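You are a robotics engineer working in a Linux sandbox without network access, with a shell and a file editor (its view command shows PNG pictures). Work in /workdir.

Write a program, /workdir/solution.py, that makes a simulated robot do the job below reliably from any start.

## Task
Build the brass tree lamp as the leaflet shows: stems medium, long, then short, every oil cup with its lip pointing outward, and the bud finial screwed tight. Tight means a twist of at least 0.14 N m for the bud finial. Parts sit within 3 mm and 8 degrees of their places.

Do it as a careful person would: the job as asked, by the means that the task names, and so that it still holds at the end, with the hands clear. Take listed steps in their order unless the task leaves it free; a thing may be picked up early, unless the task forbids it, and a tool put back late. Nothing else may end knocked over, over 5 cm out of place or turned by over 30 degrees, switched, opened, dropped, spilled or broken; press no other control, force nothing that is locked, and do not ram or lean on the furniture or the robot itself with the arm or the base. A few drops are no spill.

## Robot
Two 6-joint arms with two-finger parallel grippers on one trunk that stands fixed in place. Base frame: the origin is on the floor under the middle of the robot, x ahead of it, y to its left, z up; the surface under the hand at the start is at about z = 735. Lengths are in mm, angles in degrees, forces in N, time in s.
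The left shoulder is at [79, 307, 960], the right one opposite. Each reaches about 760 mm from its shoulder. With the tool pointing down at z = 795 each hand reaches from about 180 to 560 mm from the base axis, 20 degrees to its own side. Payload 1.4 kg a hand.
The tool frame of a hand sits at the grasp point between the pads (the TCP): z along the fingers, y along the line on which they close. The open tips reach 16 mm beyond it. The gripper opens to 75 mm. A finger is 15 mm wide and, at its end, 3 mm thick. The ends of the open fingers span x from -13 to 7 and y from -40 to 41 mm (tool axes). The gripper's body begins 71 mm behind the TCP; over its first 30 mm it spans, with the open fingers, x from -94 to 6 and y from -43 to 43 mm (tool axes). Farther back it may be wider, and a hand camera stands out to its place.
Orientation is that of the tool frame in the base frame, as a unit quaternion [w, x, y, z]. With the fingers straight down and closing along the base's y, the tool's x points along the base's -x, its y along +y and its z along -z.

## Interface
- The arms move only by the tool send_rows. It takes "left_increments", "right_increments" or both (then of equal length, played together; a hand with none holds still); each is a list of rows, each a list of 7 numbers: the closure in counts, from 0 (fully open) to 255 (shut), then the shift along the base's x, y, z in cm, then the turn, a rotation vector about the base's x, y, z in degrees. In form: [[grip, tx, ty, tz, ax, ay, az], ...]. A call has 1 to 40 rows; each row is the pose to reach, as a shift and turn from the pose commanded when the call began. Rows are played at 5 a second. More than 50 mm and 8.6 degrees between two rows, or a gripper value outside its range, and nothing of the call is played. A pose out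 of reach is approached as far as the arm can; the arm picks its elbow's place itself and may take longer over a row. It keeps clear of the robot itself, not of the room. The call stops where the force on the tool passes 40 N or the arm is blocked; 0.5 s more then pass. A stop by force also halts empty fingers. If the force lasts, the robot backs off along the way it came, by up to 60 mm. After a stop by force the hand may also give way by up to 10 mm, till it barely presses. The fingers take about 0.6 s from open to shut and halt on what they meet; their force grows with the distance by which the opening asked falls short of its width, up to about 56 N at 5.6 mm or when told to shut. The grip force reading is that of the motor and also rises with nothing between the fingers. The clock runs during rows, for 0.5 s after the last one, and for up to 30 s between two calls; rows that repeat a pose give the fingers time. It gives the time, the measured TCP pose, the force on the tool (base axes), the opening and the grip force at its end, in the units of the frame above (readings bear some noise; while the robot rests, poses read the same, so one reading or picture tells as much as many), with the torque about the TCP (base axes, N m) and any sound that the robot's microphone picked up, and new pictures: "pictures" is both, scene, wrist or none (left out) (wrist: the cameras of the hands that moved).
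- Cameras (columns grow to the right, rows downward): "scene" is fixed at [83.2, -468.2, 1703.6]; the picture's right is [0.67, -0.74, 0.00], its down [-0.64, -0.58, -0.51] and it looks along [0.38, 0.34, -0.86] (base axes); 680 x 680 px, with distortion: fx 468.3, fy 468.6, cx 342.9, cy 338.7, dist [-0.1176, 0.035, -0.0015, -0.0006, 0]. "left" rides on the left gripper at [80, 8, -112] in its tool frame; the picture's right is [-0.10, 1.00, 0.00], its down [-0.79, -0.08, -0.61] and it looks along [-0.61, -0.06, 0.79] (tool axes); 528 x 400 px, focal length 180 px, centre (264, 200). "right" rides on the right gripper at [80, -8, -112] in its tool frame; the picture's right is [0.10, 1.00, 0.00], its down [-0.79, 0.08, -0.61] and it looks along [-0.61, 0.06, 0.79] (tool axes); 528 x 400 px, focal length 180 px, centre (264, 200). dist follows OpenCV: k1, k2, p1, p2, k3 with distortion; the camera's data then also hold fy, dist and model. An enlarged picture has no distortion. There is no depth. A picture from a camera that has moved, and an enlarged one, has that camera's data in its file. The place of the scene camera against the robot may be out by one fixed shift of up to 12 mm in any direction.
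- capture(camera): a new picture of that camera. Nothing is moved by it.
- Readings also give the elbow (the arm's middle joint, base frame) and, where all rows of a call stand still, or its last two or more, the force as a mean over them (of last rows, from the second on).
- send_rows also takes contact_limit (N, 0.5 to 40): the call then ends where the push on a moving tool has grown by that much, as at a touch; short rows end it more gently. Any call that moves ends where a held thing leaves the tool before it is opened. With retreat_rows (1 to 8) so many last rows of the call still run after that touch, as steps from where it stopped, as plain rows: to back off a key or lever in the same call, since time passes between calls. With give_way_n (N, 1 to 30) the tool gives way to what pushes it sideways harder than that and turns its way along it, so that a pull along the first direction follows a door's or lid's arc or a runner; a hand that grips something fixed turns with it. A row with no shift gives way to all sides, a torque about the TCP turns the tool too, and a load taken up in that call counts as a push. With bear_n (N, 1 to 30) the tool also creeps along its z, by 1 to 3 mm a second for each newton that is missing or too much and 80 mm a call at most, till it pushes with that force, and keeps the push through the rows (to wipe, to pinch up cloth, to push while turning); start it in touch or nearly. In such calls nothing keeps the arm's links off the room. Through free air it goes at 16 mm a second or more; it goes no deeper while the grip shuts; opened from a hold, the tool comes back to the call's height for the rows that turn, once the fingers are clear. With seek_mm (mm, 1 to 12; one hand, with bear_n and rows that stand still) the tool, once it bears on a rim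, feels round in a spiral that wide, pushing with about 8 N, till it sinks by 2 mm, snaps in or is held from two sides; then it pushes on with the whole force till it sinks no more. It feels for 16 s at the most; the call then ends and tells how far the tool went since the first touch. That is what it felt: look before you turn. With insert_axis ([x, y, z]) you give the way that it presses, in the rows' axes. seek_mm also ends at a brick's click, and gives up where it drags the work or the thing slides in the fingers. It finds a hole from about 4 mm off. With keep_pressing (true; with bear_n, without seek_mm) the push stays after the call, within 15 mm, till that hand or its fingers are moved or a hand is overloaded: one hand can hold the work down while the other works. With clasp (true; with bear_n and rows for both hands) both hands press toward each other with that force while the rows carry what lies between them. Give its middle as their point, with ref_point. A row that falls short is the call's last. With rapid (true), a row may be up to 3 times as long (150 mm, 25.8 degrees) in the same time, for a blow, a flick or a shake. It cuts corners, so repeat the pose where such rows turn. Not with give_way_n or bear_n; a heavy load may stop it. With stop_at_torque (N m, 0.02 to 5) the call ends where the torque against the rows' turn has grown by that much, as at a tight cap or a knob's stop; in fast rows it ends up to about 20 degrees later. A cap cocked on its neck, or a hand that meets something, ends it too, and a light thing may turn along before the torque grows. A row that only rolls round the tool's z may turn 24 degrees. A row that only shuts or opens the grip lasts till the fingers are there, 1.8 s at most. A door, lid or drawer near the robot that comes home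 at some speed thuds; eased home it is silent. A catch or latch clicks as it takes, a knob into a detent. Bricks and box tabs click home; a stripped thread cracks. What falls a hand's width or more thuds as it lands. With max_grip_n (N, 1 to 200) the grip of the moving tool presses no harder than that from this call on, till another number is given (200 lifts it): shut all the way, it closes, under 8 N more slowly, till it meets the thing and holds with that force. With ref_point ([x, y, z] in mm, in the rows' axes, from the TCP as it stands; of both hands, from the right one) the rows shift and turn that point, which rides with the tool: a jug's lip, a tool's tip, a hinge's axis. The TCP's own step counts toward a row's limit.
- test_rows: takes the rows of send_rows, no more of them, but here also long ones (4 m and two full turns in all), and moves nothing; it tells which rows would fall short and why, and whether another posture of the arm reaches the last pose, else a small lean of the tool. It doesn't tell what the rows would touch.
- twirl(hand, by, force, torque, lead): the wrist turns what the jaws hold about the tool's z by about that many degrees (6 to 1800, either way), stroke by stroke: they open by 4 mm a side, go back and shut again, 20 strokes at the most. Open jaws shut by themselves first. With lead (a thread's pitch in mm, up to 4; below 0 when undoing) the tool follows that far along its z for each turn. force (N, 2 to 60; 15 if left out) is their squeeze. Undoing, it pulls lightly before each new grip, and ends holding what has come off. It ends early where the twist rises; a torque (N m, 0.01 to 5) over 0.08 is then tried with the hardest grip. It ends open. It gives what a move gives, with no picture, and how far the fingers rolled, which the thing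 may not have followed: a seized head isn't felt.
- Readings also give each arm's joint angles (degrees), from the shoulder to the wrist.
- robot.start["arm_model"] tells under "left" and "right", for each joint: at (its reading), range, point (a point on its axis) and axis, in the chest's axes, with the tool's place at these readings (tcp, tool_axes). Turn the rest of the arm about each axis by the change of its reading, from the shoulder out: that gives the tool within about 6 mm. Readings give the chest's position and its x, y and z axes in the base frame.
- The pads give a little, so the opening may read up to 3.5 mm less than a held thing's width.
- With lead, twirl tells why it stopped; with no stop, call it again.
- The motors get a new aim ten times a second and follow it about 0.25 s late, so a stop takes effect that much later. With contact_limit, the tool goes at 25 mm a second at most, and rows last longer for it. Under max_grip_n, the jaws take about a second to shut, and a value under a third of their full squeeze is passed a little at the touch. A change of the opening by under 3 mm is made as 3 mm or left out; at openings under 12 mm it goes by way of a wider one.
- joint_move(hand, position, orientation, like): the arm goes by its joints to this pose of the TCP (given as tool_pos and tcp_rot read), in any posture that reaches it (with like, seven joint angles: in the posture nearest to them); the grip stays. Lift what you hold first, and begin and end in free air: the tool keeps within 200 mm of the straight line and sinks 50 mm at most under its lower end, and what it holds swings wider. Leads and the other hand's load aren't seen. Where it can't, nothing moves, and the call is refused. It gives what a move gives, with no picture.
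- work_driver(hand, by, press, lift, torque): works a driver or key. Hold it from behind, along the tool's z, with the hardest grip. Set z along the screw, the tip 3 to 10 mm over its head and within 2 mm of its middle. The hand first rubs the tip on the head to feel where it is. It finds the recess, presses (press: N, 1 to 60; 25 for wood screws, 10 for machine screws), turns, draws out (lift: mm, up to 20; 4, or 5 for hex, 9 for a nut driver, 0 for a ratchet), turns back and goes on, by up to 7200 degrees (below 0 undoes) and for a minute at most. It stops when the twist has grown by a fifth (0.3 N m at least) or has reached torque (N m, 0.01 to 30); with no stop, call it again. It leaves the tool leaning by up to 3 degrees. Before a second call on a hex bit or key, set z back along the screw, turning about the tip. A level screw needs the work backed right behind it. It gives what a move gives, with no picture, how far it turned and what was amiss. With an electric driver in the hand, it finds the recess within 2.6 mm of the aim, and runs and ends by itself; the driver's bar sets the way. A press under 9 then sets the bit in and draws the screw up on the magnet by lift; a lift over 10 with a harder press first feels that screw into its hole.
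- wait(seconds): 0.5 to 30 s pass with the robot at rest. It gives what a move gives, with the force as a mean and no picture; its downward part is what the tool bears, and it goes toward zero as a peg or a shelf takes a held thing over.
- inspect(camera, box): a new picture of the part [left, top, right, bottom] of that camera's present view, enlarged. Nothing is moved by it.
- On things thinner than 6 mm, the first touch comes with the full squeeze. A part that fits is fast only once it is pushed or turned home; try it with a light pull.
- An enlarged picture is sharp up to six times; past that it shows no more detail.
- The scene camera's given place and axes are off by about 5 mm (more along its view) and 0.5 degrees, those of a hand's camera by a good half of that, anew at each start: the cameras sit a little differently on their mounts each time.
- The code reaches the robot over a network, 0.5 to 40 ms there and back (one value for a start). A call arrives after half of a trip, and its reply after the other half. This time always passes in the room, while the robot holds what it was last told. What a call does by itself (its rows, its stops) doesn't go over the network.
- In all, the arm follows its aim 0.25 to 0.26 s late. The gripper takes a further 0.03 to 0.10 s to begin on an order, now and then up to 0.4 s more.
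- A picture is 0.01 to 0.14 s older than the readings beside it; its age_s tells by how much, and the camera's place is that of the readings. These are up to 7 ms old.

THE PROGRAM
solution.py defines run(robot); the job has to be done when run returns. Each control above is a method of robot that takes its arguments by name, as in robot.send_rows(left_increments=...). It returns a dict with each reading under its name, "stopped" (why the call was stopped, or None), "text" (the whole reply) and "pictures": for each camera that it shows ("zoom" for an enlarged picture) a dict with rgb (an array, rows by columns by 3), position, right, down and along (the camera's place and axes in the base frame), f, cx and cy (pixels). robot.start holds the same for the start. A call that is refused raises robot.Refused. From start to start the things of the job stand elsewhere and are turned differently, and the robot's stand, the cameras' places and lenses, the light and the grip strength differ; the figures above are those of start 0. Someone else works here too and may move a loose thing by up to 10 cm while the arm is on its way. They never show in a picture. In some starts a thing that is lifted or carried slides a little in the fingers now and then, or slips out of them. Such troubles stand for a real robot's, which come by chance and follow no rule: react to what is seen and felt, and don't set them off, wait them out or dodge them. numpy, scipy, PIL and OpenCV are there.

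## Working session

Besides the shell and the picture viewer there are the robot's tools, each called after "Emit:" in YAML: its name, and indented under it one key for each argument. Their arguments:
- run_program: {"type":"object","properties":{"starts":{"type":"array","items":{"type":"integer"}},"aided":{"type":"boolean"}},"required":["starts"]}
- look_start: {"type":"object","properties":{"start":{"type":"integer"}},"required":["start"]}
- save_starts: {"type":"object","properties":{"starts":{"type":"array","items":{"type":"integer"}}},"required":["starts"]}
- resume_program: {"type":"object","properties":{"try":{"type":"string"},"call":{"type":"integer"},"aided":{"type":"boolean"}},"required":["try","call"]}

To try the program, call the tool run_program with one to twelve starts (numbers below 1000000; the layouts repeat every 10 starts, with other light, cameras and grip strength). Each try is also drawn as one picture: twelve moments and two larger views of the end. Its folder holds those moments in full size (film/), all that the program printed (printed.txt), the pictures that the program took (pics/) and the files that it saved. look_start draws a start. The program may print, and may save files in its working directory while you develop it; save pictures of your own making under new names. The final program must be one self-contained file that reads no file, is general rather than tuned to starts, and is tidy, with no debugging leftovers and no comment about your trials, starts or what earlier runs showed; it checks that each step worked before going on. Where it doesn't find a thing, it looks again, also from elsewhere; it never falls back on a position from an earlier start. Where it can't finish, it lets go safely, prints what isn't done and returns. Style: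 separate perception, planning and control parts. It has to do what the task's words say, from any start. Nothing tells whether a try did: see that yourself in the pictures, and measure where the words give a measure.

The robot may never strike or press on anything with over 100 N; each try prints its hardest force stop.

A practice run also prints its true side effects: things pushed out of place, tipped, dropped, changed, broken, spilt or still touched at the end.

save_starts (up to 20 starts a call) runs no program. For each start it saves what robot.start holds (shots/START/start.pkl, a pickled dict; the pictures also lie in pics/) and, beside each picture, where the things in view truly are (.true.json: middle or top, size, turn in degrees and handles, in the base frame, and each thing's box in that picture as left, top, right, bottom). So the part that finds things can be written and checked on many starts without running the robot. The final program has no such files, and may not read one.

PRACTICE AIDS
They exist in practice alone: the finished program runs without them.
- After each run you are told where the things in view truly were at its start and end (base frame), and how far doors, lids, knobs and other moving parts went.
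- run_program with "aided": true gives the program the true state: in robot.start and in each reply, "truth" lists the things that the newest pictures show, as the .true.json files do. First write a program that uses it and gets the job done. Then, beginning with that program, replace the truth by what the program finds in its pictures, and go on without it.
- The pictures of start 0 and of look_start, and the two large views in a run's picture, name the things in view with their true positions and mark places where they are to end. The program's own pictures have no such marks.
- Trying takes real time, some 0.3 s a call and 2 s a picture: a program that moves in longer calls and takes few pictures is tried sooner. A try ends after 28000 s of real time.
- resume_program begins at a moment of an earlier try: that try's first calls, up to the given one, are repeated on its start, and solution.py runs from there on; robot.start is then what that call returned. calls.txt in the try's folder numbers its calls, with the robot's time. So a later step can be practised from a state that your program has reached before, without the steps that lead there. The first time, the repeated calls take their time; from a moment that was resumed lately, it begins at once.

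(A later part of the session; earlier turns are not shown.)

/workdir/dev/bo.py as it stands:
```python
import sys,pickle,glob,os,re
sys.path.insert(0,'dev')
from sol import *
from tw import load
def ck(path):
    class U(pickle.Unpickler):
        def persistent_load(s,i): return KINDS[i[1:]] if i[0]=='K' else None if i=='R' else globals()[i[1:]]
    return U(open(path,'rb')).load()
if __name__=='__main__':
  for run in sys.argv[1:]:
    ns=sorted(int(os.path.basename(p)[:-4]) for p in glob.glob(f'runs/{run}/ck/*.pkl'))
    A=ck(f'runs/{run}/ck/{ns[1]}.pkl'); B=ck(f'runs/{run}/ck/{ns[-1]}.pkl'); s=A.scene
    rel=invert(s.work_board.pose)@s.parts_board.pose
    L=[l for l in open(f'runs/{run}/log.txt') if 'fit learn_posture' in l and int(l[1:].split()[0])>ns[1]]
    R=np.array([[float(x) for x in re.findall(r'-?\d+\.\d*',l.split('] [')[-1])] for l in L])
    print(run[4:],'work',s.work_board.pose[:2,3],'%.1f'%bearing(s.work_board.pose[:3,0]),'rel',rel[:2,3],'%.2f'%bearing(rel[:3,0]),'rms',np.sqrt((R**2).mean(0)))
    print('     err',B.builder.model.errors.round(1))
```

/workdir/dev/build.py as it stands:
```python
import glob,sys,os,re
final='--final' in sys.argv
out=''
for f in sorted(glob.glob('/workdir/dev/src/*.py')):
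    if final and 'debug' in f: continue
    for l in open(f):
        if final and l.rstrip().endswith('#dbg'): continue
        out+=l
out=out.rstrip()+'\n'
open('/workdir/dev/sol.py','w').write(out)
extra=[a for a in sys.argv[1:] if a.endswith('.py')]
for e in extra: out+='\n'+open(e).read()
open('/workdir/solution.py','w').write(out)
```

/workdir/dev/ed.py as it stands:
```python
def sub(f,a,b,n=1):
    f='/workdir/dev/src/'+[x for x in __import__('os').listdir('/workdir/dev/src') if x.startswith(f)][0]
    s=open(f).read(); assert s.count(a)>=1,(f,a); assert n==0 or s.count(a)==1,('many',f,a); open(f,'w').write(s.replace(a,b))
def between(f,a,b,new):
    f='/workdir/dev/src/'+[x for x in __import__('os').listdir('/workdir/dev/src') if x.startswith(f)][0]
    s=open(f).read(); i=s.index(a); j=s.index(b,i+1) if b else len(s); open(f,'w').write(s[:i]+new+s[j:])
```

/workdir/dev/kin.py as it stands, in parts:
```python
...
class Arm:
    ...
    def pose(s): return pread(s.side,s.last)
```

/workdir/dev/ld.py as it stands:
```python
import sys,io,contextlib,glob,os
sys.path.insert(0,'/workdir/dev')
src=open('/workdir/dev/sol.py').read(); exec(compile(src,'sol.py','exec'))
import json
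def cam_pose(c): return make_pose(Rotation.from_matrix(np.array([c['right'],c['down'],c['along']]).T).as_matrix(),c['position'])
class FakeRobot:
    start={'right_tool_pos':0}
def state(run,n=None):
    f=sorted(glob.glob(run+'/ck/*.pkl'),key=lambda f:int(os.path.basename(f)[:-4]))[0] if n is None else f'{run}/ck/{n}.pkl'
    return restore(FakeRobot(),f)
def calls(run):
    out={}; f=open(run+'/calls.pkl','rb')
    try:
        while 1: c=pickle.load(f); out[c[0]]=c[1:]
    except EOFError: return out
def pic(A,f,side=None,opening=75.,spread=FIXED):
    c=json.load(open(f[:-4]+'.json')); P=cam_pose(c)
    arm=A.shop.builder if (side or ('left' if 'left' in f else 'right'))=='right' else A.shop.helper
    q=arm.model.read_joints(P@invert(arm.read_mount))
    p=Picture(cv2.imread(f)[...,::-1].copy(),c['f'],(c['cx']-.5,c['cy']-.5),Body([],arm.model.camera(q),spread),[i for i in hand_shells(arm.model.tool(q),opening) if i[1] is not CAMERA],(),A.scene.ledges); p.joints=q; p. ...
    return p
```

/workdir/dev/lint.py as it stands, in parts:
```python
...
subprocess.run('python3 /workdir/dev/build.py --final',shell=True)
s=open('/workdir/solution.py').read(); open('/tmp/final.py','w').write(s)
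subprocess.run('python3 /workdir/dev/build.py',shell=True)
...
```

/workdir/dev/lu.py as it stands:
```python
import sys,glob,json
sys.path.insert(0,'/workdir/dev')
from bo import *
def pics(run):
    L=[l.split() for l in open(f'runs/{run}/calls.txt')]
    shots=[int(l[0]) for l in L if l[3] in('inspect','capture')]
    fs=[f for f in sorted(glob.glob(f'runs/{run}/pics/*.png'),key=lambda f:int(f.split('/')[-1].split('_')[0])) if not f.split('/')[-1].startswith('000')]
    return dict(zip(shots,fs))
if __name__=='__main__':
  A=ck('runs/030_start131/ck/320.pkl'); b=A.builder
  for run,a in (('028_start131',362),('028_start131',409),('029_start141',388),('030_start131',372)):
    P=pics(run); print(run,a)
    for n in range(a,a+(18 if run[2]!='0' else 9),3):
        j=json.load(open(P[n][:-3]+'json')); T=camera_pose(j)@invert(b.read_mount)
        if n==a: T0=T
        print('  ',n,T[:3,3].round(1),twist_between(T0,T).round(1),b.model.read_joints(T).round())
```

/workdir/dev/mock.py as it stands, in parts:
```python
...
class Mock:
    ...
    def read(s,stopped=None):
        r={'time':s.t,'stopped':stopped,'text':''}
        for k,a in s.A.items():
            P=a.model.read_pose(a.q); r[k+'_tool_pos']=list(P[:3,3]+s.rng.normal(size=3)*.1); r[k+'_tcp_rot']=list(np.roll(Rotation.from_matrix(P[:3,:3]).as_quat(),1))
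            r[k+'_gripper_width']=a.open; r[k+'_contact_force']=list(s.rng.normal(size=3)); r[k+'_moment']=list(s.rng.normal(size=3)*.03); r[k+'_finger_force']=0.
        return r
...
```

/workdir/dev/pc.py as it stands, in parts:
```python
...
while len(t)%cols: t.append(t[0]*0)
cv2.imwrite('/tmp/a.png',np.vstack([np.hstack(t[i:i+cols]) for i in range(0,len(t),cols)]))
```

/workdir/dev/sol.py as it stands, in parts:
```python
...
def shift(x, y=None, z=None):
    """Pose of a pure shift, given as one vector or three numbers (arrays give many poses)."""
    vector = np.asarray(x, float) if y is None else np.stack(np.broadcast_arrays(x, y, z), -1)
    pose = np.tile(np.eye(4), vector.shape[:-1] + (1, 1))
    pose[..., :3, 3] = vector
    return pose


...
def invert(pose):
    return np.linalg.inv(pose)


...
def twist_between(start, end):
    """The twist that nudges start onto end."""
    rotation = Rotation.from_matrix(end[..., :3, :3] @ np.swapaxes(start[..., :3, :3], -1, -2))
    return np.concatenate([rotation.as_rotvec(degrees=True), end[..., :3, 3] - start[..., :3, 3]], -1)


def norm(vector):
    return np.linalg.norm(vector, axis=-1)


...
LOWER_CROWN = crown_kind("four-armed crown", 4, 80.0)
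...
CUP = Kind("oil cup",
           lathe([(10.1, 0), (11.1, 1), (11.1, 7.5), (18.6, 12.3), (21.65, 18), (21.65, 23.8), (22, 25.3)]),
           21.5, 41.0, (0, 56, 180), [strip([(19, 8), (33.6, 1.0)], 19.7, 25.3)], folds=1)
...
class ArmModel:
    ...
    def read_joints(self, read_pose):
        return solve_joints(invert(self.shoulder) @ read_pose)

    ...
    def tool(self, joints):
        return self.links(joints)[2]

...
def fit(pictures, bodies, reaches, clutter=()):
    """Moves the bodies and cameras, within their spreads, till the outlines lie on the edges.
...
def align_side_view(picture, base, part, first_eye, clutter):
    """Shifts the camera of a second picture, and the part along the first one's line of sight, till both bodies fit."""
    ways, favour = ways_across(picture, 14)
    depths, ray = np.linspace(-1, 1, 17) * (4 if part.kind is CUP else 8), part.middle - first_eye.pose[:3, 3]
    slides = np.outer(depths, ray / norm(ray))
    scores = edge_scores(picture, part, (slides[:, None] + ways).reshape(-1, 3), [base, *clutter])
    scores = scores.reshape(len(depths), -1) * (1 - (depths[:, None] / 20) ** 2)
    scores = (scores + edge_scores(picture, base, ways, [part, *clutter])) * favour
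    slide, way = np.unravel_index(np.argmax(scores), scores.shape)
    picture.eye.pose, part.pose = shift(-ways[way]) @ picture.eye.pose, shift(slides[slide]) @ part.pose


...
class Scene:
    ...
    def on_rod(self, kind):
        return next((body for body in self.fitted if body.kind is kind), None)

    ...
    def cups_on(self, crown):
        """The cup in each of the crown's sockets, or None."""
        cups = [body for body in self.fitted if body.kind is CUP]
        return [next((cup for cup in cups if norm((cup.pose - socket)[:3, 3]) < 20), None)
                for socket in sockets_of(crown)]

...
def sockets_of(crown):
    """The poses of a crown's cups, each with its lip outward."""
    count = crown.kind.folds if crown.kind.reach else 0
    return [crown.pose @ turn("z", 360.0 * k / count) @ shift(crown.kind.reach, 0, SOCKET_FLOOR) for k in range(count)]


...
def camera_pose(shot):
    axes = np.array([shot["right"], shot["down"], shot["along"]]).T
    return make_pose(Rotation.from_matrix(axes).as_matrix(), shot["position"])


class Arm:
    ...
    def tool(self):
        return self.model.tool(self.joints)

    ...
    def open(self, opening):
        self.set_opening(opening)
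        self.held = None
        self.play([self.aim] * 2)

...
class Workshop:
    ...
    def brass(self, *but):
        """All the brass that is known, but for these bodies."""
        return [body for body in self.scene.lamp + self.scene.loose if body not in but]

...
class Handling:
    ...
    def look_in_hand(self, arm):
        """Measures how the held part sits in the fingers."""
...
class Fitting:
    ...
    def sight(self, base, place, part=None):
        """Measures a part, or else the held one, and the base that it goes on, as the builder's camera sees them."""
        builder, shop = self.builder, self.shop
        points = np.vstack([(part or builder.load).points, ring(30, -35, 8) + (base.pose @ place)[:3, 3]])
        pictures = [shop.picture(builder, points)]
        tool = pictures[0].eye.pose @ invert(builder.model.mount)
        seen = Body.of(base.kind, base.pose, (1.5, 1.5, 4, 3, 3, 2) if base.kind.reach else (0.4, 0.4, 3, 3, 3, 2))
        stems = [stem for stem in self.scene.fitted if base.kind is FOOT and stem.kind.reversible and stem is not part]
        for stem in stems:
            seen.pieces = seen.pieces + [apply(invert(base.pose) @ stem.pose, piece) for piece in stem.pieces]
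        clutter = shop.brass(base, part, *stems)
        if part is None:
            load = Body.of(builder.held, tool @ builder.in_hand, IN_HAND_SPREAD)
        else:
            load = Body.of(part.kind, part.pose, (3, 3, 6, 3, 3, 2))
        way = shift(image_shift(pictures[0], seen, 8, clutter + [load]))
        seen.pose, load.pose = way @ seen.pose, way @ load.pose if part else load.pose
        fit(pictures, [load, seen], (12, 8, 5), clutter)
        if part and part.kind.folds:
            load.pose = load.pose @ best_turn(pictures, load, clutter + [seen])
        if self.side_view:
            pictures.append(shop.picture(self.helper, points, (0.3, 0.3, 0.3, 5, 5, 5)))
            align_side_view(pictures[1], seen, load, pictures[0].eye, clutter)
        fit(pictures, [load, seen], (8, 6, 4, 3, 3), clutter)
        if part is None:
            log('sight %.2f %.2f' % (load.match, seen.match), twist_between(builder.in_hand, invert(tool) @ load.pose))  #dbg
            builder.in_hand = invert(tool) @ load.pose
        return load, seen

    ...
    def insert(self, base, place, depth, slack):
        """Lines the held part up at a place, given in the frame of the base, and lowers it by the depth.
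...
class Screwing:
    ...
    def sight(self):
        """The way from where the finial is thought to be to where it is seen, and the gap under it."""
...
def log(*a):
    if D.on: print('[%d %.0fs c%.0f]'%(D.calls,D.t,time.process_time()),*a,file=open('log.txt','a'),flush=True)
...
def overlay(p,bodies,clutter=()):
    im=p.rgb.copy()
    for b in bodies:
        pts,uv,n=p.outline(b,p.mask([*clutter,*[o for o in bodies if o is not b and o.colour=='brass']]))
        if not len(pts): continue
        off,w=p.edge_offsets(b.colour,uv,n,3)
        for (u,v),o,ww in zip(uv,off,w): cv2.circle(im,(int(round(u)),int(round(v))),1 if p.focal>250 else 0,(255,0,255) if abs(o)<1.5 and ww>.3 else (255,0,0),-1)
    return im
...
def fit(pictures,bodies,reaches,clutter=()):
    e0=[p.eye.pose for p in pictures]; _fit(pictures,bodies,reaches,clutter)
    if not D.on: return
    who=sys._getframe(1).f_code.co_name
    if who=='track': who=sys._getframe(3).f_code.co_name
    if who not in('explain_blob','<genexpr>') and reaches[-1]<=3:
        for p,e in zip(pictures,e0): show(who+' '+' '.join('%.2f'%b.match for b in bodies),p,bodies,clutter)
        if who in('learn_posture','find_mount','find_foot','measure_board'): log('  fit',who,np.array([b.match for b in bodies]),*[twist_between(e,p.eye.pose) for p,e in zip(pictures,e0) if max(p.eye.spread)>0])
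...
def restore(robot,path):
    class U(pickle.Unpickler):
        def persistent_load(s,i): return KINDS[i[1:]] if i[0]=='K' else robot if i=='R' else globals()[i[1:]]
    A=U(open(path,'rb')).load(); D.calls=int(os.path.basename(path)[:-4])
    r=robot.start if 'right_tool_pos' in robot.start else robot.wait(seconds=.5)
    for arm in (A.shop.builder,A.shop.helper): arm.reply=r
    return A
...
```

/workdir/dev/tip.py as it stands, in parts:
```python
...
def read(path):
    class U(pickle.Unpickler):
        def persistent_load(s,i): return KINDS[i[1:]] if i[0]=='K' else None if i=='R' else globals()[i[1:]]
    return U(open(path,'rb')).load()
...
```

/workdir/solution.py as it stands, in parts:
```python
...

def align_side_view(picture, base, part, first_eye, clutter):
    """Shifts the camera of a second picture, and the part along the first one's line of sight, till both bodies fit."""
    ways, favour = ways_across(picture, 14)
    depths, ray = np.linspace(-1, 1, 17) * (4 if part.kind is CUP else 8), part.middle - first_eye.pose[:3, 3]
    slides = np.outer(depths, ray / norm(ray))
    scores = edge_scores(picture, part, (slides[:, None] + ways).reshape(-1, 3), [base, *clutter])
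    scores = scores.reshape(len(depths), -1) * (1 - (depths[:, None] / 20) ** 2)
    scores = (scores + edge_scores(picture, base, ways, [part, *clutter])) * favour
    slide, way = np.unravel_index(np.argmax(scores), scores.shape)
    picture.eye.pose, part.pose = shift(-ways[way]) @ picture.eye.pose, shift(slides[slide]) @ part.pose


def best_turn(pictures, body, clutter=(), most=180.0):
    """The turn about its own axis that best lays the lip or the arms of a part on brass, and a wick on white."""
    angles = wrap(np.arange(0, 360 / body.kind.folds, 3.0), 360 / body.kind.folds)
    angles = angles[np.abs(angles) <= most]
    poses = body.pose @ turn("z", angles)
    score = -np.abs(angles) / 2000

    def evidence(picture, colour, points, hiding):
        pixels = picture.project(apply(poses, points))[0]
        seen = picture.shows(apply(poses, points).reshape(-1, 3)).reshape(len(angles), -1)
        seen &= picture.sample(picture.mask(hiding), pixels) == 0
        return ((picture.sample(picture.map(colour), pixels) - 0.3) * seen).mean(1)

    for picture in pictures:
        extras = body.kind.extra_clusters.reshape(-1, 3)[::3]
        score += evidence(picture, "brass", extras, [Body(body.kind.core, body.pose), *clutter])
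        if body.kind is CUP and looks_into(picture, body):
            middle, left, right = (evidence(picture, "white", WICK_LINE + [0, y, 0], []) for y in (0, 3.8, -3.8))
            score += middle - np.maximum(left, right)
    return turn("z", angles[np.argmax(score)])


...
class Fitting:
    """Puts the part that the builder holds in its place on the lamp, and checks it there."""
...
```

```bash
cd /workdir && cat > dev/lu2.py <<'E'
import sys,glob,json
sys.path.insert(0,'/workdir/dev')
from lu import *
import sol
def replay(run,a,ckp,count=6,side=True,draw=None):
    A=ck(ckp); P=pics(run); shop=A.shop; b,h=shop.builder,shop.helper; sc=A.scene; F=A.fitting
    def put(arm,n,w):
        j=json.load(open(P[n][:-3]+'json')); T=camera_pose(j)@invert(arm.read_mount); s=arm.side
        arm.reply={s+'_tool_pos':T[:3,3],s+'_tcp_rot':np.roll(Rotation.from_matrix(T[:3,:3]).as_quat(),1),s+'_gripper_width':w}; arm.commanded=T
        rgb=cv2.imread(P[n])[...,::-1].copy()
        arm.shoot=lambda window=None:(rgb,j['f'],(j['cx']-.5,j['cy']-.5),arm.model.read_joints(T))
    crown=sc.on_rod(LOWER_CROWN); socket=[s for s,c in zip(sockets_of(crown),sc.cups_on(crown)) if c is None][0]
    sc.loose=[p for p in sc.loose if p.kind is not CUP]
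    put(h,a+1,41); put(b,max(n for n in P if n<a),41)
    b.held=CUP; b.in_hand=invert(b.tool)@shift(0,0,34)@socket
    A.handling.look_in_hand(b); A.handling.look_in_hand(b); first=b.in_hand
    place=shift(0,0,12)@invert(crown.pose)@socket; F.side_view=side
    tiles=[]
    for k in range(count):
        put(b,a+3*k,41); put(h,a+3*k+1,41)
        made=[]; pic=shop.picture
        shop.picture=lambda *x,**y:(made.append(pic(*x,**y)),made[-1])[1]
        load,seen=F.sight(crown,place); del shop.picture
        print('   %.2f %.2f'%(load.match,seen.match),'err',twist_between(load.pose,seen.pose@place).round(1),'inhand',twist_between(b.tool@first,b.tool@b.in_hand).round(1),'base',twist_between(crown.pose,seen.pose).round(1))
        tiles+=[overlay(p,[load,seen],shop.brass(crown))[...,::-1] for p in made]
    if draw: cv2.imwrite(draw,np.vstack([np.hstack(tiles[i:i+2]) for i in (0,4,len(tiles)-2)]))
if __name__=='__main__':
  for side in (True,False):
    for run,a,c in (('028_start131',362,'runs/030_start131/ck/320.pkl'),('028_start131',409,'runs/030_start131/ck/320.pkl'),('029_start141',388,sorted(glob.glob('runs/030_start141/ck/*.pkl'),key=lambda f:int(f.split('/')[-1][:-4]))[-1])):
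        print(run,a,side); replay(run,a,c,side=side,draw='/tmp/a.png' if a==362 and side else None)
E
python3 dev/build.py && python3 dev/lu2.py
```

```text
028_start131 362 True
   0.73 0.95 err [ 0.7 -0.1 -0.   3.9  3.8 -8.7] inhand [-0.3  0.4  0.  -0.8 -0.9  0.6] base [ 0.4  0.5 -0.1  1.3  2.1 -2.3]
   0.68 0.96 err [-0.9  0.8  0.1 -2.3 -0.9  2.5] inhand [ 0.8 -0.5 -0.   1.4  1.9 -1.2] base [ 0.5  0.4  0.1  0.9  3.4 -2.3]
   0.66 0.96 err [-1.3  0.7 -0.1 -2.9 -2.   3.8] inhand [ 1.4 -0.9  0.1  2.4  3.4 -2.3] base [ 0.5  0.4  0.1  0.9  3.5 -2.1]
   0.60 0.96 err [-1.5  0.3 -0.4 -2.4 -2.4  2.9] inhand [ 2.4 -1.3  0.5  3.9  5.8 -4. ] base [ 0.5  0.3  0.1  0.5  3.6 -2.1]
   0.57 0.95 err [-1.1  0.3 -0.  -2.5 -1.4  3.8] inhand [ 2.7 -1.6  0.1  4.7  6.4 -4.7] base [ 0.4  0.3 -0.   0.1  3.4 -1.6]
   0.54 0.95 err [-0.8  0.2 -0.4 -1.1 -1.6  2.1] inhand [ 3.2 -1.7  0.4  5.2  7.5 -5.5] base [ 0.5  0.2 -0.   0.7  2.9 -1.8]
028_start131 409 True
   0.78 0.95 err [ 0.2  0.3  0.   1.7  2.  -8.8] inhand [ 0.   0.  -0.  -0.1 -0.1  0.1] base [ 0.3  0.7 -0.   1.1  2.  -2.3]
   0.67 0.96 err [-0.5  0.6 -0.2 -3.4 -1.2  1.8] inhand [ 1.  -0.8 -0.1  2.1  2.7 -1.8] base [ 0.5  0.4  0.1  0.5  3.8 -2.3]
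   0.61 0.96 err [-0.8  0.5 -0.4 -3.  -2.4  3. ] inhand [ 1.6 -1.2  0.1  3.1  4.3 -2.8] base [ 0.5  0.4  0.1  0.7  3.  -1.8]
   0.58 0.96 err [-1.2 -0.  -0.7 -1.8 -3.   3.7] inhand [ 2.5 -1.4  0.3  4.1  6.1 -4.1] base [ 0.5  0.1  0.   0.5  3.6 -1.6]
   0.54 0.96 err [-0.9 -0.1 -0.4 -1.1 -3.1  2.4] inhand [ 3.  -1.6  0.4  5.   7.4 -5.1] base [ 0.5  0.2 -0.1  0.7  2.9 -1.8]
   0.51 0.96 err [-0.5 -0.   0.1 -1.7 -2.   0.3] inhand [ 3.3 -1.9  0.3  6.1  8.4 -6.1] base [ 0.6  0.1 -0.1  0.7  2.5 -1.8]
029_start141 388 True
   0.64 0.95 err [-0.4  0.7 -0.  -1.  -1.9 -7.6] inhand [ 0.6 -0.5 -0.1  1.2  1.5 -1. ] base [ 0.4  0.4  0.2 -0.1  1.3 -1.5]
   0.63 0.96 err [-0.7  0.5  0.2 -1.9 -1.3 -0.4] inhand [ 1.1 -0.9 -0.4  2.3  2.8 -2. ] base [ 0.4  0.2  0.  -0.4  0.6 -1.2]
   0.53 0.96 err [-1.1  0.8 -0.1 -1.1 -1.7  2. ] inhand [ 1.7 -1.4 -0.2  3.4  4.5 -3.1] base [ 0.5  0.3  0.2 -0.2  1.2 -1.1]
   0.55 0.95 err [-0.6  0.3 -0.1 -2.9 -0.6  0.7] inhand [ 2.  -1.5 -0.2  4.1  5.4 -3.8] base [ 0.5  0.1  0.2 -0.6  2.8 -1.2]
   0.53 0.95 err [-0.8 -0.1 -0.3 -1.8 -1.2  1.5] inhand [ 2.5 -1.5 -0.3  4.3  6.  -4.2] base [ 0.5  0.1  0.3 -1.1  3.  -1.4]
   0.51 0.95 err [-0.8  0.3 -1.4 -0.9 -2.8  4. ] inhand [ 3.1 -1.7  0.8  5.2  8.1 -5.6] base [ 0.4  0.2  0.4 -0.9  2.9 -1. ]
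028_start131 362 False
   0.79 0.95 err [ 0.2  0.4  0.   3.3  3.1 -7.9] inhand [ 0.   0.  -0.  -0.  -0.1  0. ] base [ 0.3  0.6 -0.1  1.4  2.2 -2.4]
   0.80 0.94 err [ 0.3 -0.1  0.2 -0.8  1.   0.3] inhand [ 0.1 -0.  -0.1  0.1  0.1 -0.1] base [ 1.   0.1  0.2  1.1  3.7 -2.4]
   0.76 0.95 err [ 0.5 -0.5  0.2 -0.4  1.3  0.6] inhand [ 0.1  0.  -0.   0.1  0.2 -0.1] base [ 0.9  0.1  0.2  1.1  3.8 -2.3]
   0.78 0.94 err [ 1.5 -1.3  0.4  2.1  3.5 -2.4] inhand [ 0.2 -0.1 -0.   0.2  0.2 -0.2] base [ 1.2 -0.1  0.4  1.1  4.4 -2.6]
   0.78 0.95 err [ 2.  -1.6  0.4  2.8  5.3 -2.3] inhand [ 0.2 -0.  -0.   0.2  0.3 -0.2] base [ 1.1 -0.1  0.2  0.8  4.4 -2.2]
   0.77 0.96 err [ 2.7 -1.7  0.1  4.5  6.1 -4.4] inhand [ 0.1 -0.1  0.1  0.2  0.3 -0.2] base [ 1.  -0.1  0.1  1.2  3.6 -2.2]
028_start131 409 False
   0.81 0.94 err [ 0.   0.4 -0.   1.4  2.1 -8.7] inhand [ 0.2 -0.1 -0.1  0.1  0.1 -0.1] base [ 0.2  0.6 -0.1  1.2  2.2 -2.4]
   0.78 0.94 err [ 0.9 -0.4 -0.1 -0.6  1.7 -0.9] inhand [-0.   0.   0.1 -0.  -0.1  0. ] base [ 0.8  0.3  0.3  0.9  4.3 -2.6]
   0.76 0.94 err [ 1.3 -1.1 -0.2  0.8  2.3 -1.2] inhand [ 0.   0.   0.1 -0.   0.  -0. ] base [ 1.   0.   0.2  1.3  3.8 -2.3]
   0.76 0.94 err [ 1.5 -1.6 -0.3  2.9  3.4 -1.4] inhand [ 0.1 -0.1  0.1  0.1  0.1 -0.1] base [ 0.9 -0.2  0.2  1.1  4.2 -2. ]
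   0.77 0.95 err [ 2.4 -2.   0.1  4.2  4.3 -3.9] inhand [ 0.2 -0.1  0.   0.2  0.3 -0.2] base [ 1.1 -0.2  0.   1.2  3.5 -2.1]
   0.78 0.95 err [ 3.1 -2.1  0.5  4.9  6.5 -6.7] inhand [ 0.1 -0.   0.   0.2  0.2 -0.1] base [ 1.  -0.1  0.1  1.2  3.1 -2.2]
029_start141 388 False
   0.73 0.95 err [ 0.2  0.  -0.2  0.2 -0.2 -8.9] inhand [ 0.  0. -0. -0. -0.  0.] base [ 0.5  0.3  0.1 -0.1  1.5 -1.6]
   0.73 0.95 err [ 1.1 -0.7  0.1  1.5  1.7 -3.4] inhand [-0.1  0.1  0.1 -0.1 -0.1  0.1] base [ 0.9  0.   0.4  0.2  1.3 -1.6]
   0.70 0.94 err [ 1.  -1.1 -0.5  2.6  3.2 -1.9] inhand [-0.   0.1  0.1 -0.1 -0.   0. ] base [ 0.8 -0.   0.2  0.1  1.6 -1.3]
   0.69 0.93 err [ 1.9 -1.4 -0.   2.1  4.9 -3.9] inhand [-0.1  0.1  0.1 -0.2 -0.1  0.1] base [ 0.9  0.1  0.6 -0.2  3.2 -1.5]
   0.69 0.92 err [ 2.2 -1.7 -0.4  3.2  4.7 -3.5] inhand [ 0.   0.1  0.1 -0.   0.1 -0. ] base [ 1.  -0.   0.6 -0.8  3.5 -1.7]
   0.69 0.94 err [ 2.9 -2.  -0.6  4.7  5.5 -2.8] inhand [-0.1  0.2  0.1 -0.1 -0.1  0.1] base [ 1.  -0.2  0.5 -0.6  3.3 -1.2]
```

View /tmp/a.png

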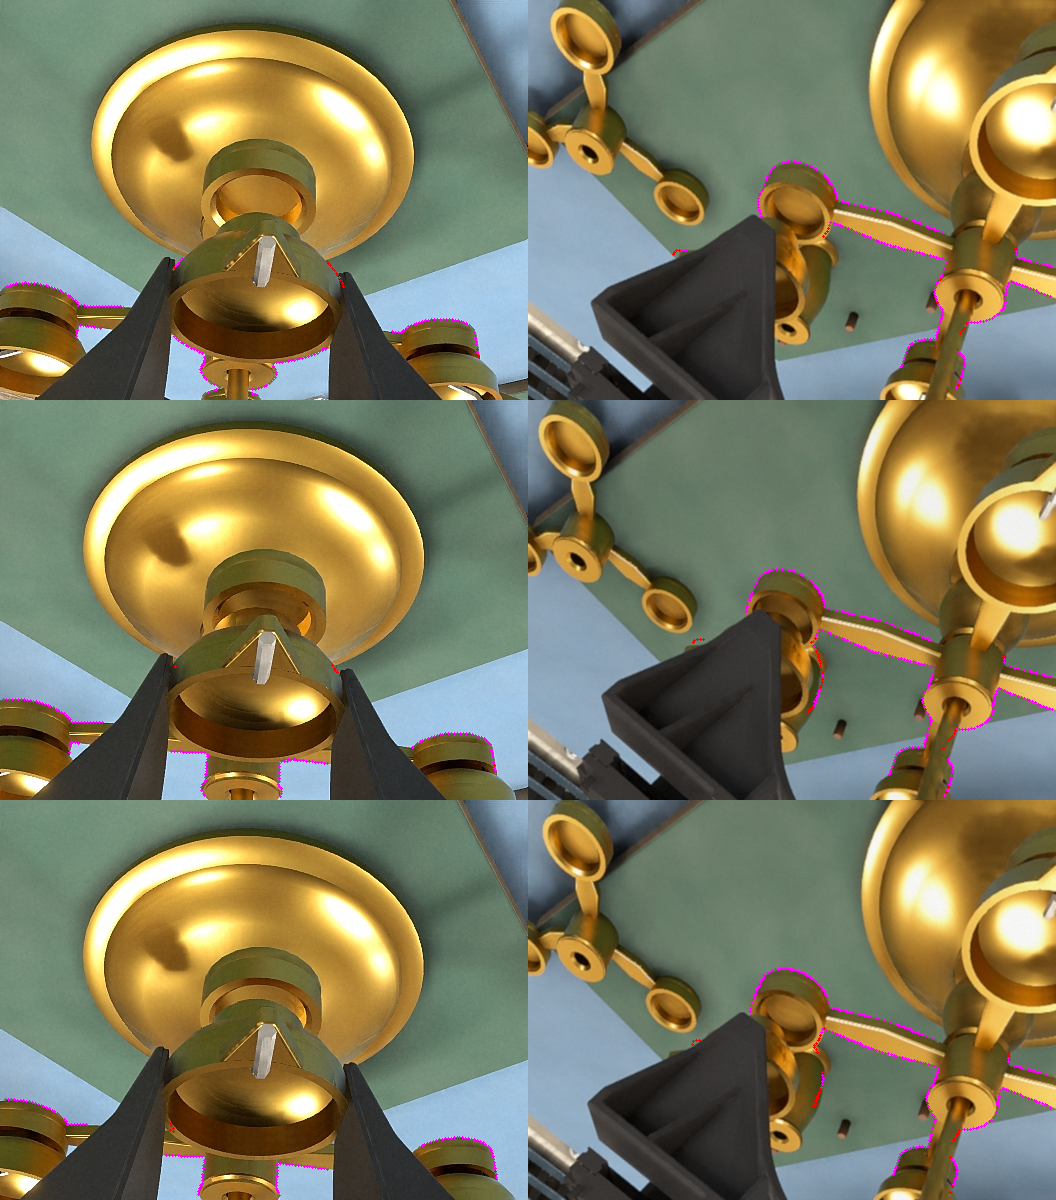

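```bash
cd /workdir && python3 - <<'E'
import re,glob,numpy as np
# total change of the in-hand estimate of cups over one line-up, in earlier logged runs
tot=[];cnt=[]
for f in glob.glob('runs/0[23]*_start*/log.txt'):
    kind=None;acc=None
    for l in open(f):
        if 'in hand' in l: kind='oil cup' in l; acc=[]
        elif ' sight ' in l and kind and acc is not None:
            v=[float(x) for x in re.findall(r'-?\d+\.\d*',l.split('[')[-1])]
            if len(v)==6: acc.append(v)
        elif 'inserted' in l and kind and acc:
            a=np.array(acc); tot.append((np.linalg.norm(a[0,3:]),np.linalg.norm(a.sum(0)[3:]),np.linalg.norm(a[1:].sum(0)[3:]),np.linalg.norm(a[1:].sum(0)[:3]),len(a))); acc=None
tot=np.array(tot); print(len(tot)); print(np.percentile(tot,[50,90,97,100],axis=0).round(1))
E
sed -i 's/        made=\[\]; pic=shop.picture/        b.in_hand=first if ANCHOR else b.in_hand\n        made=[]; pic=shop.picture/; s/^import sol$/import sol\nANCHOR=len(sys.argv)>1/; s/for side in (True,False)/for side in (True,)/' dev/lu2.py && python3 dev/lu2.py a
```

```text
232
[[0.6 0.5 0.3 0.2 2. ]
 [1.6 1.8 0.9 0.6 4. ]
 [2.4 2.9 1.5 1.  4. ]
 [4.9 5.2 3.6 4.1 6. ]]
028_start131 362 True
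   0.73 0.95 err [ 0.7 -0.1 -0.   3.9  3.8 -8.7] inhand [-0.3  0.4  0.  -0.8 -0.9  0.6] base [ 0.4  0.5 -0.1  1.3  2.1 -2.3]
   0.67 0.96 err [-0.9  0.9  0.1 -2.4 -1.1  2.6] inhand [ 0.9 -0.6  0.   1.6  2.1 -1.4] base [ 0.5  0.5  0.1  0.9  3.4 -2.3]
   0.65 0.96 err [-1.3  0.7 -0.1 -2.9 -2.   3.7] inhand [ 1.4 -0.9  0.1  2.3  3.3 -2.2] base [ 0.5  0.4  0.1  0.9  3.5 -2.1]
   0.75 0.95 err [ 0.7 -0.8  0.3  1.9  3.5 -1.3] inhand [ 0.3 -0.2 -0.   0.5  0.6 -0.5] base [ 0.6  0.3  0.2  1.2  4.5 -2.7]
   0.75 0.94 err [ 1.7 -1.4  0.2  3.   5.9 -1.7] inhand [-0.   0.2 -0.  -0.1 -0.1  0.1] base [ 0.5  0.2  0.1  0.8  4.3 -2.2]
   0.74 0.93 err [ 1.9 -0.9  0.3  4.7  5.8 -3.2] inhand [ 0.4 -0.3  0.   0.6  0.8 -0.6] base [ 0.4  0.5  0.2  1.5  3.9 -2.5]
028_start131 409 True
   0.78 0.95 err [ 0.2  0.3  0.   1.7  2.  -8.8] inhand [ 0.   0.  -0.  -0.1 -0.1  0.1] base [ 0.3  0.7 -0.   1.1  2.  -2.3]
   0.67 0.96 err [-0.4  0.6 -0.2 -3.3 -1.1  1.7] inhand [ 1.  -0.8 -0.1  2.   2.6 -1.7] base [ 0.5  0.4  0.1  0.5  3.8 -2.3]
   0.66 0.95 err [-0.5  0.3 -0.3 -2.3 -1.2  2.2] inhand [ 1.3 -1.   0.   2.3  3.1 -2.1] base [ 0.5  0.4  0.1  0.7  3.  -1.8]
   0.74 0.92 err [ 0.8 -0.8 -0.1  2.9  2.8 -0.1] inhand [ 0.4 -0.3  0.1  0.6  0.9 -0.6] base [ 0.4  0.4  0.4  1.3  4.4 -2.2]
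   0.75 0.94 err [ 2.1 -1.9  0.   5.   5.3 -3.5] inhand [-0.1  0.3  0.1 -0.6 -0.6  0.5] base [ 0.5  0.3  0.   1.1  3.4 -2.1]
   0.75 0.94 err [ 2.6 -1.5  0.6  5.2  6.4 -5.6] inhand [ 0.1 -0.   0.1  0.1  0.2 -0.1] base [ 0.4  0.5  0.2  1.1  3.  -2.2]
029_start141 388 True
   0.64 0.95 err [-0.4  0.7 -0.  -1.  -1.9 -7.6] inhand [ 0.6 -0.5 -0.1  1.2  1.5 -1. ] base [ 0.4  0.4  0.2 -0.1  1.3 -1.5]
   0.64 0.96 err [-0.6  0.4  0.2 -1.8 -1.3 -0.4] inhand [ 1.  -0.9 -0.4  2.2  2.7 -1.9] base [ 0.4  0.2  0.  -0.4  0.6 -1.2]
   0.66 0.96 err [ 0.8 -0.9 -0.5  2.6  3.1 -1.4] inhand [-0.1  0.2  0.1 -0.1 -0.1  0.1] base [ 0.5  0.2  0.2 -0.1  1.3 -1.2]
   0.67 0.94 err [ 1.5 -1.3 -0.4  1.6  5.1 -3.2] inhand [-0.1  0.2  0.1 -0.2 -0.2  0.2] base [ 0.5  0.2  0.3 -0.5  2.9 -1.3]
   0.65 0.94 err [ 1.7 -1.6 -0.7  2.9  5.  -2.7] inhand [-0.1  0.2  0.1 -0.1 -0.   0.1] base [ 0.5  0.2  0.4 -1.   3.3 -1.6]
   0.66 0.95 err [ 2.4 -1.7 -0.7  4.5  5.5 -1.9] inhand [-0.1  0.2  0.1 -0.1 -0.   0. ] base [ 0.5  0.2  0.4 -0.7  3.1 -1.1]
```

```bash
cd /workdir && for r in 2 1 0.01; do echo "=== slide $r"; python3 - <<E
import sys; sys.argv=['x','a']; sys.path.insert(0,'dev')
import inspect, lu2, sol
from lu2 import *
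src=open('solution.py').read(); i=src.index('def align_side_view'); j=src.index('def best_turn')
g=lu2.Fitting.sight.__globals__
exec(src[i:j].replace('4 if part.kind is CUP','$r if part.kind is CUP'),g)
for run,a,c in (('028_start131',362,'runs/030_start131/ck/320.pkl'),('028_start131',409,'runs/030_start131/ck/320.pkl'),('029_start141',388,sorted(glob.glob('runs/030_start141/ck/*.pkl'),key=lambda f:int(f.split('/')[-1][:-4]))[-1])):
    print(run,a); replay(run,a,c,count=3)
E
done; grep -n "    def mask" -A22 solution.py; grep -n "    def outline" -A25 solution.py
```

```text
=== slide 2
028_start131 362
   0.76 0.94 err [ 0.3  0.4  0.1  3.3  2.9 -7.9] inhand [ 0.  0.  0.  0.  0. -0.] base [ 0.3  0.6 -0.   1.4  2.1 -2.3]
   0.69 0.96 err [-0.8  0.7  0.1 -2.3 -0.8  2.4] inhand [ 0.8 -0.5 -0.   1.3  1.7 -1.1] base [ 0.5  0.4  0.1  0.8  3.3 -2.2]
   0.66 0.96 err [-0.8  0.3  0.1 -2.1 -0.9  2.9] inhand [ 0.9 -0.5  0.   1.5  2.1 -1.4] base [ 0.5  0.4  0.2  0.9  3.4 -2.1]
028_start131 409
   0.79 0.95 err [ 0.1  0.4  0.1  1.6  1.9 -8.7] inhand [ 0.1 -0.1 -0.   0.1  0.1 -0.1] base [ 0.3  0.7 -0.   1.2  2.1 -2.4]
   0.67 0.95 err [-0.2  0.4 -0.2 -3.1 -0.6  1.4] inhand [ 0.8 -0.7 -0.2  1.6  2.  -1.4] base [ 0.5  0.4  0.   0.4  3.6 -2.2]
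   0.73 0.94 err [ 0.7 -0.7 -0.3  0.6  2.3 -0. ] inhand [ 0.   0.1  0.1 -0.1 -0.1  0. ] base [ 0.4  0.5  0.2  0.9  3.4 -2.1]
029_start141 388
   0.69 0.96 err [ 0.1  0.2 -0.1  0.2 -0.5 -8.6] inhand [ 0.1 -0.  -0.   0.1  0.2 -0.1] base [ 0.4  0.4  0.2 -0.   1.5 -1.6]
   0.70 0.96 err [ 0.7 -0.6 -0.2  1.2  1.9 -2.7] inhand [-0.1  0.2  0.1 -0.2 -0.2  0.1] base [ 0.5  0.3  0.2 -0.1  1.  -1.5]
   0.66 0.96 err [ 0.7 -0.8 -0.4  2.5  3.  -1.3] inhand [-0.   0.1  0.1 -0.   0.  -0. ] base [ 0.5  0.3  0.2 -0.1  1.4 -1.2]
=== slide 1
028_start131 362
   0.76 0.94 err [ 0.3  0.4  0.1  3.3  2.9 -7.9] inhand [ 0.  0.  0.  0.  0. -0.] base [ 0.3  0.6 -0.   1.4  2.1 -2.3]
   0.69 0.96 err [-0.7  0.6  0.1 -2.1 -0.6  2.3] inhand [ 0.7 -0.4 -0.   1.1  1.5 -0.9] base [ 0.5  0.4  0.1  0.8  3.3 -2.2]
   0.66 0.96 err [-0.5  0.2  0.1 -1.7 -0.2  2.5] inhand [ 0.6 -0.4 -0.   1.1  1.5 -1. ] base [ 0.5  0.4  0.1  0.9  3.5 -2.1]
028_start131 409
   0.80 0.94 err [ 0.1  0.4  0.1  1.6  1.8 -8.7] inhand [ 0.2 -0.1 -0.   0.1  0.2 -0.1] base [ 0.3  0.7 -0.   1.2  2.1 -2.4]
   0.70 0.93 err [ 0.6 -0.1 -0.2 -0.7  1.7 -0.1] inhand [-0.   0.   0.1 -0.1 -0.1  0. ] base [ 0.5  0.5  0.3  0.8  4.1 -2.5]
   0.72 0.94 err [ 0.7 -0.6 -0.3  0.6  2.2 -0. ] inhand [ 0.   0.   0.1  0.   0.1 -0.1] base [ 0.5  0.5  0.2  1.   3.5 -2.1]
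029_start141 388
   0.70 0.96 err [ 0.1  0.1 -0.2  0.2 -0.4 -8.7] inhand [ 0.   0.  -0.   0.1  0.1 -0.1] base [ 0.4  0.3  0.1 -0.   1.5 -1.6]
   0.69 0.96 err [ 0.6 -0.5 -0.1  1.2  1.8 -2.6] inhand [-0.1  0.1  0.1 -0.1 -0.1  0.1] base [ 0.5  0.3  0.2 -0.   1.  -1.5]
   0.66 0.96 err [ 0.7 -0.7 -0.4  2.5  2.9 -1.2] inhand [ 0.   0.   0.1  0.1  0.2 -0.1] base [ 0.5  0.3  0.2 -0.   1.5 -1.3]
=== slide 0.01
028_start131 362
   0.75 0.93 err [ 0.3  0.4  0.1  3.3  2.8 -7.9] inhand [ 0.   0.   0.   0.1  0.1 -0.1] base [ 0.4  0.6 -0.   1.4  2.1 -2.3]
   0.73 0.93 err [ 0.1 -0.   0.  -0.5  1.7  0.6] inhand [-0.   0.1 -0.  -0.1 -0.2  0.1] base [ 0.6  0.3  0.   1.3  3.9 -2.6]
   0.72 0.95 err [ 0.2 -0.3  0.1 -0.4  1.3  1.2] inhand [ 0.1  0.   0.   0.1  0.2 -0.1] base [ 0.6  0.3  0.2  1.1  3.7 -2.3]
028_start131 409
   0.80 0.94 err [ 0.1  0.4  0.1  1.6  1.8 -8.6] inhand [ 0.2 -0.1 -0.1  0.1  0.2 -0.1] base [ 0.3  0.7  0.   1.2  2.1 -2.4]
   0.70 0.92 err [ 0.5 -0.1 -0.2 -0.8  1.6 -0.1] inhand [ 0.  -0.   0.1  0.1  0.1 -0.1] base [ 0.5  0.5  0.3  0.8  4.2 -2.6]
   0.72 0.92 err [ 0.6 -0.5 -0.2  0.5  2.1  0.1] inhand [ 0.1 -0.   0.   0.1  0.2 -0.2] base [ 0.4  0.5  0.2  1.1  3.5 -2.2]
029_start141 388
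   0.70 0.96 err [ 0.2  0.1 -0.2  0.2 -0.4 -8.8] inhand [ 0.   0.   0.   0.   0.1 -0.1] base [ 0.5  0.3  0.1 -0.   1.5 -1.6]
   0.69 0.96 err [ 0.5 -0.4 -0.1  1.1  1.7 -2.5] inhand [-0.   0.1  0.1 -0.   0.  -0. ] base [ 0.4  0.3  0.2  0.   1.1 -1.5]
   0.65 0.96 err [ 0.6 -0.7 -0.4  2.5  2.9 -1.2] inhand [ 0.   0.   0.1  0.1  0.2 -0.1] base [ 0.5  0.3  0.2 -0.   1.5 -1.3]
550:    def mask(self, bodies):
551-        mask = np.zeros(self.rgb.shape[:2], np.uint8)
552-        for body in bodies:
553-            for _, pixels, _ in self.hulls(body):
554-                cv2.fillConvexPoly(mask, np.round(pixels * 16).astype(np.int32), 1, shift=4)
555-        return mask
556-
557-    def outline(self, body, clutter=None, step=3.0):
558-        """Points, pixels and outward normals along the visible outline, where it is clear of the clutter mask."""
559-        rows = [np.zeros((0, 7))]
560-        mask = np.zeros(self.rgb.shape[:2], np.uint8) if clutter is None else clutter.copy()
561-        for points, pixels, depth in self.hulls(body):
562-            cv2.fillConvexPoly(mask, np.round(pixels * 16).astype(np.int32), 1, shift=4)
563-            sides = np.roll(pixels, -1, 0) - pixels
564-            lengths = norm(sides) + 1e-9
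565-            ends = np.cumsum(lengths)
566-            along = np.arange(step / 2, ends[-1], step)
567-            i = np.searchsorted(ends, along)
568-            j = (i + 1) % len(pixels)
569-            share = 1 - (ends[i] - along) / lengths[i]
570-            blend = (share * depth[i] / (share * depth[i] + (1 - share) * depth[j]))[:, None]
571-            rows.append(np.hstack([points[i] * (1 - blend) + points[j] * blend,
572-                                   pixels[i] + share[:, None] * sides[i],
557:    def outline(self, body, clutter=None, step=3.0):
558-        """Points, pixels and outward normals along the visible outline, where it is clear of the clutter mask."""
559-        rows = [np.zeros((0, 7))]
560-        mask = np.zeros(self.rgb.shape[:2], np.uint8) if clutter is None else clutter.copy()
561-        for points, pixels, depth in self.hulls(body):
562-            cv2.fillConvexPoly(mask, np.round(pixels * 16).astype(np.int32), 1, shift=4)
563-            sides = np.roll(pixels, -1, 0) - pixels
564-            lengths = norm(sides) + 1e-9
565-            ends = np.cumsum(lengths)
566-            along = np.arange(step / 2, ends[-1], step)
567-            i = np.searchsorted(ends, along)
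568-            j = (i + 1) % len(pixels)
569-            share = 1 - (ends[i] - along) / lengths[i]
570-            blend = (share * depth[i] / (share * depth[i] + (1 - share) * depth[j]))[:, None]
571-            rows.append(np.hstack([points[i] * (1 - blend) + points[j] * blend,
572-                                   pixels[i] + share[:, None] * sides[i],
573-                                   sides[i][:, ::-1] * [1, -1] / lengths[i, None]]))
574-        rows = np.vstack(rows)
575-        rows = rows[((rows[:, 3:5] > 3) & (rows[:, 3:5] < self.size - 4)).all(1)]
576-        u, v = np.round(rows[:, 3:5] + 2 * rows[:, 5:]).astype(int).T
577-        rows = rows[mask[v, u] == 0]
578-        rows = rows[self.shows(rows[:, :3])]
579-        return rows[:, :3], rows[:, 3:5], rows[:, 5:]
580-
581-    def edge_offsets(self, colour, pixels, normals, reach):
582-        """How far along each normal the colour ends, and how clear that edge is (0 to 1)."""
```

```bash
cd /workdir && cat > dev/e70.py <<'E'
from ed import *
sub('c_','''    """Shifts the camera of a second picture, and the part along the first one's line of sight, till both bodies fit."""
''','''    """Shifts the camera of a second picture, and the part along the first one's line of sight, till both bodies fit.

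    A cup stays where it is: its wide rim tells its distance, and from the side the fingers hide most of it.
    """
''')
sub('c_','''    depths, ray = np.linspace(-1, 1, 17) * (4 if part.kind is CUP else 8), part.middle - first_eye.pose[:3, 3]
''','''    depths, ray = np.zeros(1) if part.kind is CUP else np.arange(-8.0, 9.0), part.middle - first_eye.pose[:3, 3]
''')
E
cd dev && python3 e70.py && cd .. && python3 dev/build.py && python3 dev/lu2.py; head -30 dev/ev7.py
```

```text
028_start131 362 True
   0.75 0.93 err [ 0.3  0.4  0.1  3.3  2.8 -7.9] inhand [ 0.1 -0.   0.   0.1  0.1 -0.1] base [ 0.4  0.6 -0.   1.4  2.1 -2.3]
   0.74 0.96 err [-0.2  0.3  0.2 -0.9  0.8  1.2] inhand [ 0.2 -0.  -0.1  0.2  0.3 -0.2] base [ 0.6  0.4  0.2  1.1  3.6 -2.4]
   0.72 0.95 err [ 0.  -0.2  0.1 -0.5  1.3  1.5] inhand [ 0.1 -0.   0.   0.2  0.3 -0.2] base [ 0.5  0.4  0.2  1.1  3.8 -2.3]
   0.74 0.95 err [ 0.9 -1.1  0.2  2.   4.  -1.6] inhand [ 0.1  0.  -0.   0.1  0.1 -0.1] base [ 0.6  0.3  0.2  1.   4.3 -2.6]
   0.76 0.93 err [ 1.6 -1.4  0.2  2.9  5.8 -1.6] inhand [ 0.1  0.1 -0.   0.1  0.1 -0.1] base [ 0.5  0.2  0.1  0.9  4.4 -2.3]
   0.74 0.96 err [ 2.3 -1.4  0.1  4.7  6.2 -3.6] inhand [ 0.1 -0.   0.1  0.1  0.2 -0.1] base [ 0.5  0.3  0.1  1.2  3.5 -2.2]
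028_start131 409 True
   0.80 0.94 err [ 0.1  0.4  0.1  1.6  1.8 -8.6] inhand [ 0.2 -0.1 -0.1  0.2  0.2 -0.2] base [ 0.3  0.7  0.   1.2  2.1 -2.4]
   0.71 0.92 err [ 0.5 -0.1 -0.2 -0.8  1.6 -0.1] inhand [ 0.1 -0.   0.1  0.1  0.1 -0.1] base [ 0.5  0.5  0.3  0.8  4.2 -2.6]
   0.72 0.92 err [ 0.7 -0.5 -0.2  0.6  2.   0. ] inhand [ 0.1 -0.   0.1  0.1  0.2 -0.1] base [ 0.5  0.5  0.3  1.   3.5 -2.1]
   0.73 0.92 err [ 1.  -1.1 -0.2  3.   3.2 -0.2] inhand [ 0.1 -0.1  0.1  0.1  0.2 -0.1] base [ 0.4  0.4  0.3  1.   4.1 -2. ]
   0.74 0.92 err [ 1.7 -1.3  0.3  4.5  4.2 -2.5] inhand [ 0.3 -0.1  0.   0.2  0.4 -0.2] base [ 0.4  0.5  0.2  1.2  3.4 -2.2]
   0.75 0.92 err [ 2.4 -1.4  0.6  5.1  6.4 -5.4] inhand [ 0.2 -0.1  0.   0.3  0.4 -0.3] base [ 0.4  0.6  0.1  1.3  3.1 -2.3]
029_start141 388 True
   0.70 0.96 err [ 0.2  0.1 -0.2  0.2 -0.3 -8.8] inhand [-0.  0.  0.  0.  0. -0.] base [ 0.5  0.3  0.2 -0.1  1.5 -1.6]
   0.70 0.96 err [ 0.5 -0.4 -0.1  1.1  1.7 -2.5] inhand [-0.   0.1  0.1 -0.   0.  -0. ] base [ 0.4  0.3  0.2  0.   1.1 -1.5]
   0.65 0.96 err [ 0.7 -0.7 -0.4  2.5  2.9 -1.2] inhand [ 0.   0.   0.1  0.1  0.2 -0.1] base [ 0.5  0.3  0.3 -0.   1.5 -1.3]
   0.65 0.94 err [ 1.4 -1.1 -0.2  1.6  4.8 -3. ] inhand [-0.   0.1  0.1  0.   0.1 -0. ] base [ 0.5  0.3  0.4 -0.4  3.  -1.4]
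   0.66 0.95 err [ 1.6 -1.4 -0.6  2.8  4.8 -2.6] inhand [ 0.1  0.   0.1  0.1  0.3 -0.2] base [ 0.5  0.2  0.4 -0.8  3.4 -1.7]
   0.67 0.95 err [ 2.3 -1.6 -0.6  4.5  5.4 -1.7] inhand [ 0.   0.1  0.   0.1  0.2 -0.1] base [ 0.4  0.2  0.4 -0.6  3.2 -1.2]
"""ev7.py kind runs: CHECK sightings against truth"""
from ev5 import *
flt=sys.argv[1]; exec(os.environ.get('X',''),sys.modules['ld'].__dict__); E=[]
for run in sys.argv[2:]:
    run='018_start'+run if len(run)<4 else run
    end=min([int(l[1:].split()[0]) for l in open(f'/workdir/runs/{run}/log.txt') if 'CKPT checking' in l]+[9999])
    for R,n,F,a,k in cases(run,'sight'):
        if len(a)<3 or flt not in a[2].kind.name or (n>end)!=bool(os.environ.get('END')): continue
        base,place,part=a; seen,under=F.sight(*a,**k); W=true_frame(F,R)
        pose=base.pose@invert(under.pose)@seen.pose if under.match>.5 else seen.pose
        e=twist_between(part.pose,pose); t=truth_of(R,part.kind,(W@part.pose)[:3,3])
        tl=wrap(t['yaw']-bearing((W@under.pose@place)[:3,0])) if t else np.nan
        E.append(np.r_[e,tl,seen.match*100])
        if os.environ.get('ALL') or not sits_well(part,pose) or seen.match<.55: print(run[-2:],n,'side' if F.side_view else '    ','%.2f %.2f'%(seen.match,under.match),e.round(1),'true lip %.0f tilt %s z %s'%(tl,t['tilt'],t['centre'][2]),'yaw %.0f'%bearing(part.pose[:3,0]))
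E=np.array(E); d=(E[:,2]-E[:,6])[np.isfinite(E[:,6])&(E[:,7]>55)]; print(len(E),'mean',np.nanmean(E,0),'\nsd',np.nanstd(E,0),'\nyaw err pct',np.percentile(np.abs(d),[50,75,90,97,100]))
```

```bash
cd /workdir; (timeout 560 python3 dev/pr.py 300 336 > /tmp/pr1.txt 2>&1 &) ; timeout 560 python3 dev/pr.py 336 372 > /tmp/pr2.txt 2>&1; sleep 5; cat /tmp/pr1.txt /tmp/pr2.txt | wc -l; cat /tmp/pr1.txt /tmp/pr2.txt | grep "\["
```

```text
59
312 fy -155 24 moves 19s ['(cleared oil cup(465,349 t0 az0) for four-armed(507,420 t0 az0))']
```

```bash
cd /workdir && (cd dev && timeout 500 python3 ev7.py cup 027_start110 027_start112 027_start114 030_start131 030_start141 030_start138 2>&1 | tail -12); python3 dev/lint.py
```

```text
Traceback (most recent call last):
  File "/workdir/dev/ev7.py", line 15, in <module>
    E=np.array(E); d=(E[:,2]-E[:,6])[np.isfinite(E[:,6])&(E[:,7]>55)]; print(len(E),'mean',np.nanmean(E,0),'\nsd',np.nanstd(E,0),'\nyaw err pct',np.percentile(np.abs(d),[50,75,90,97,100]))
                      ~^^^^^
IndexError: too many indices for array: array is 1-dimensional, but 2 were indexed
used once: []
2610 lines; 0 over 120
```

```bash
cd /workdir && grep -n "def cases" -A14 dev/ev5.py dev/ld.py | head -40; ls -d runs/*/ | while read d; do n=$(ls $d | tr '\n' ' '); case "$n" in *cases*|*rec*) echo $d $n;; esac; done | head
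```

```text
(no output)
```

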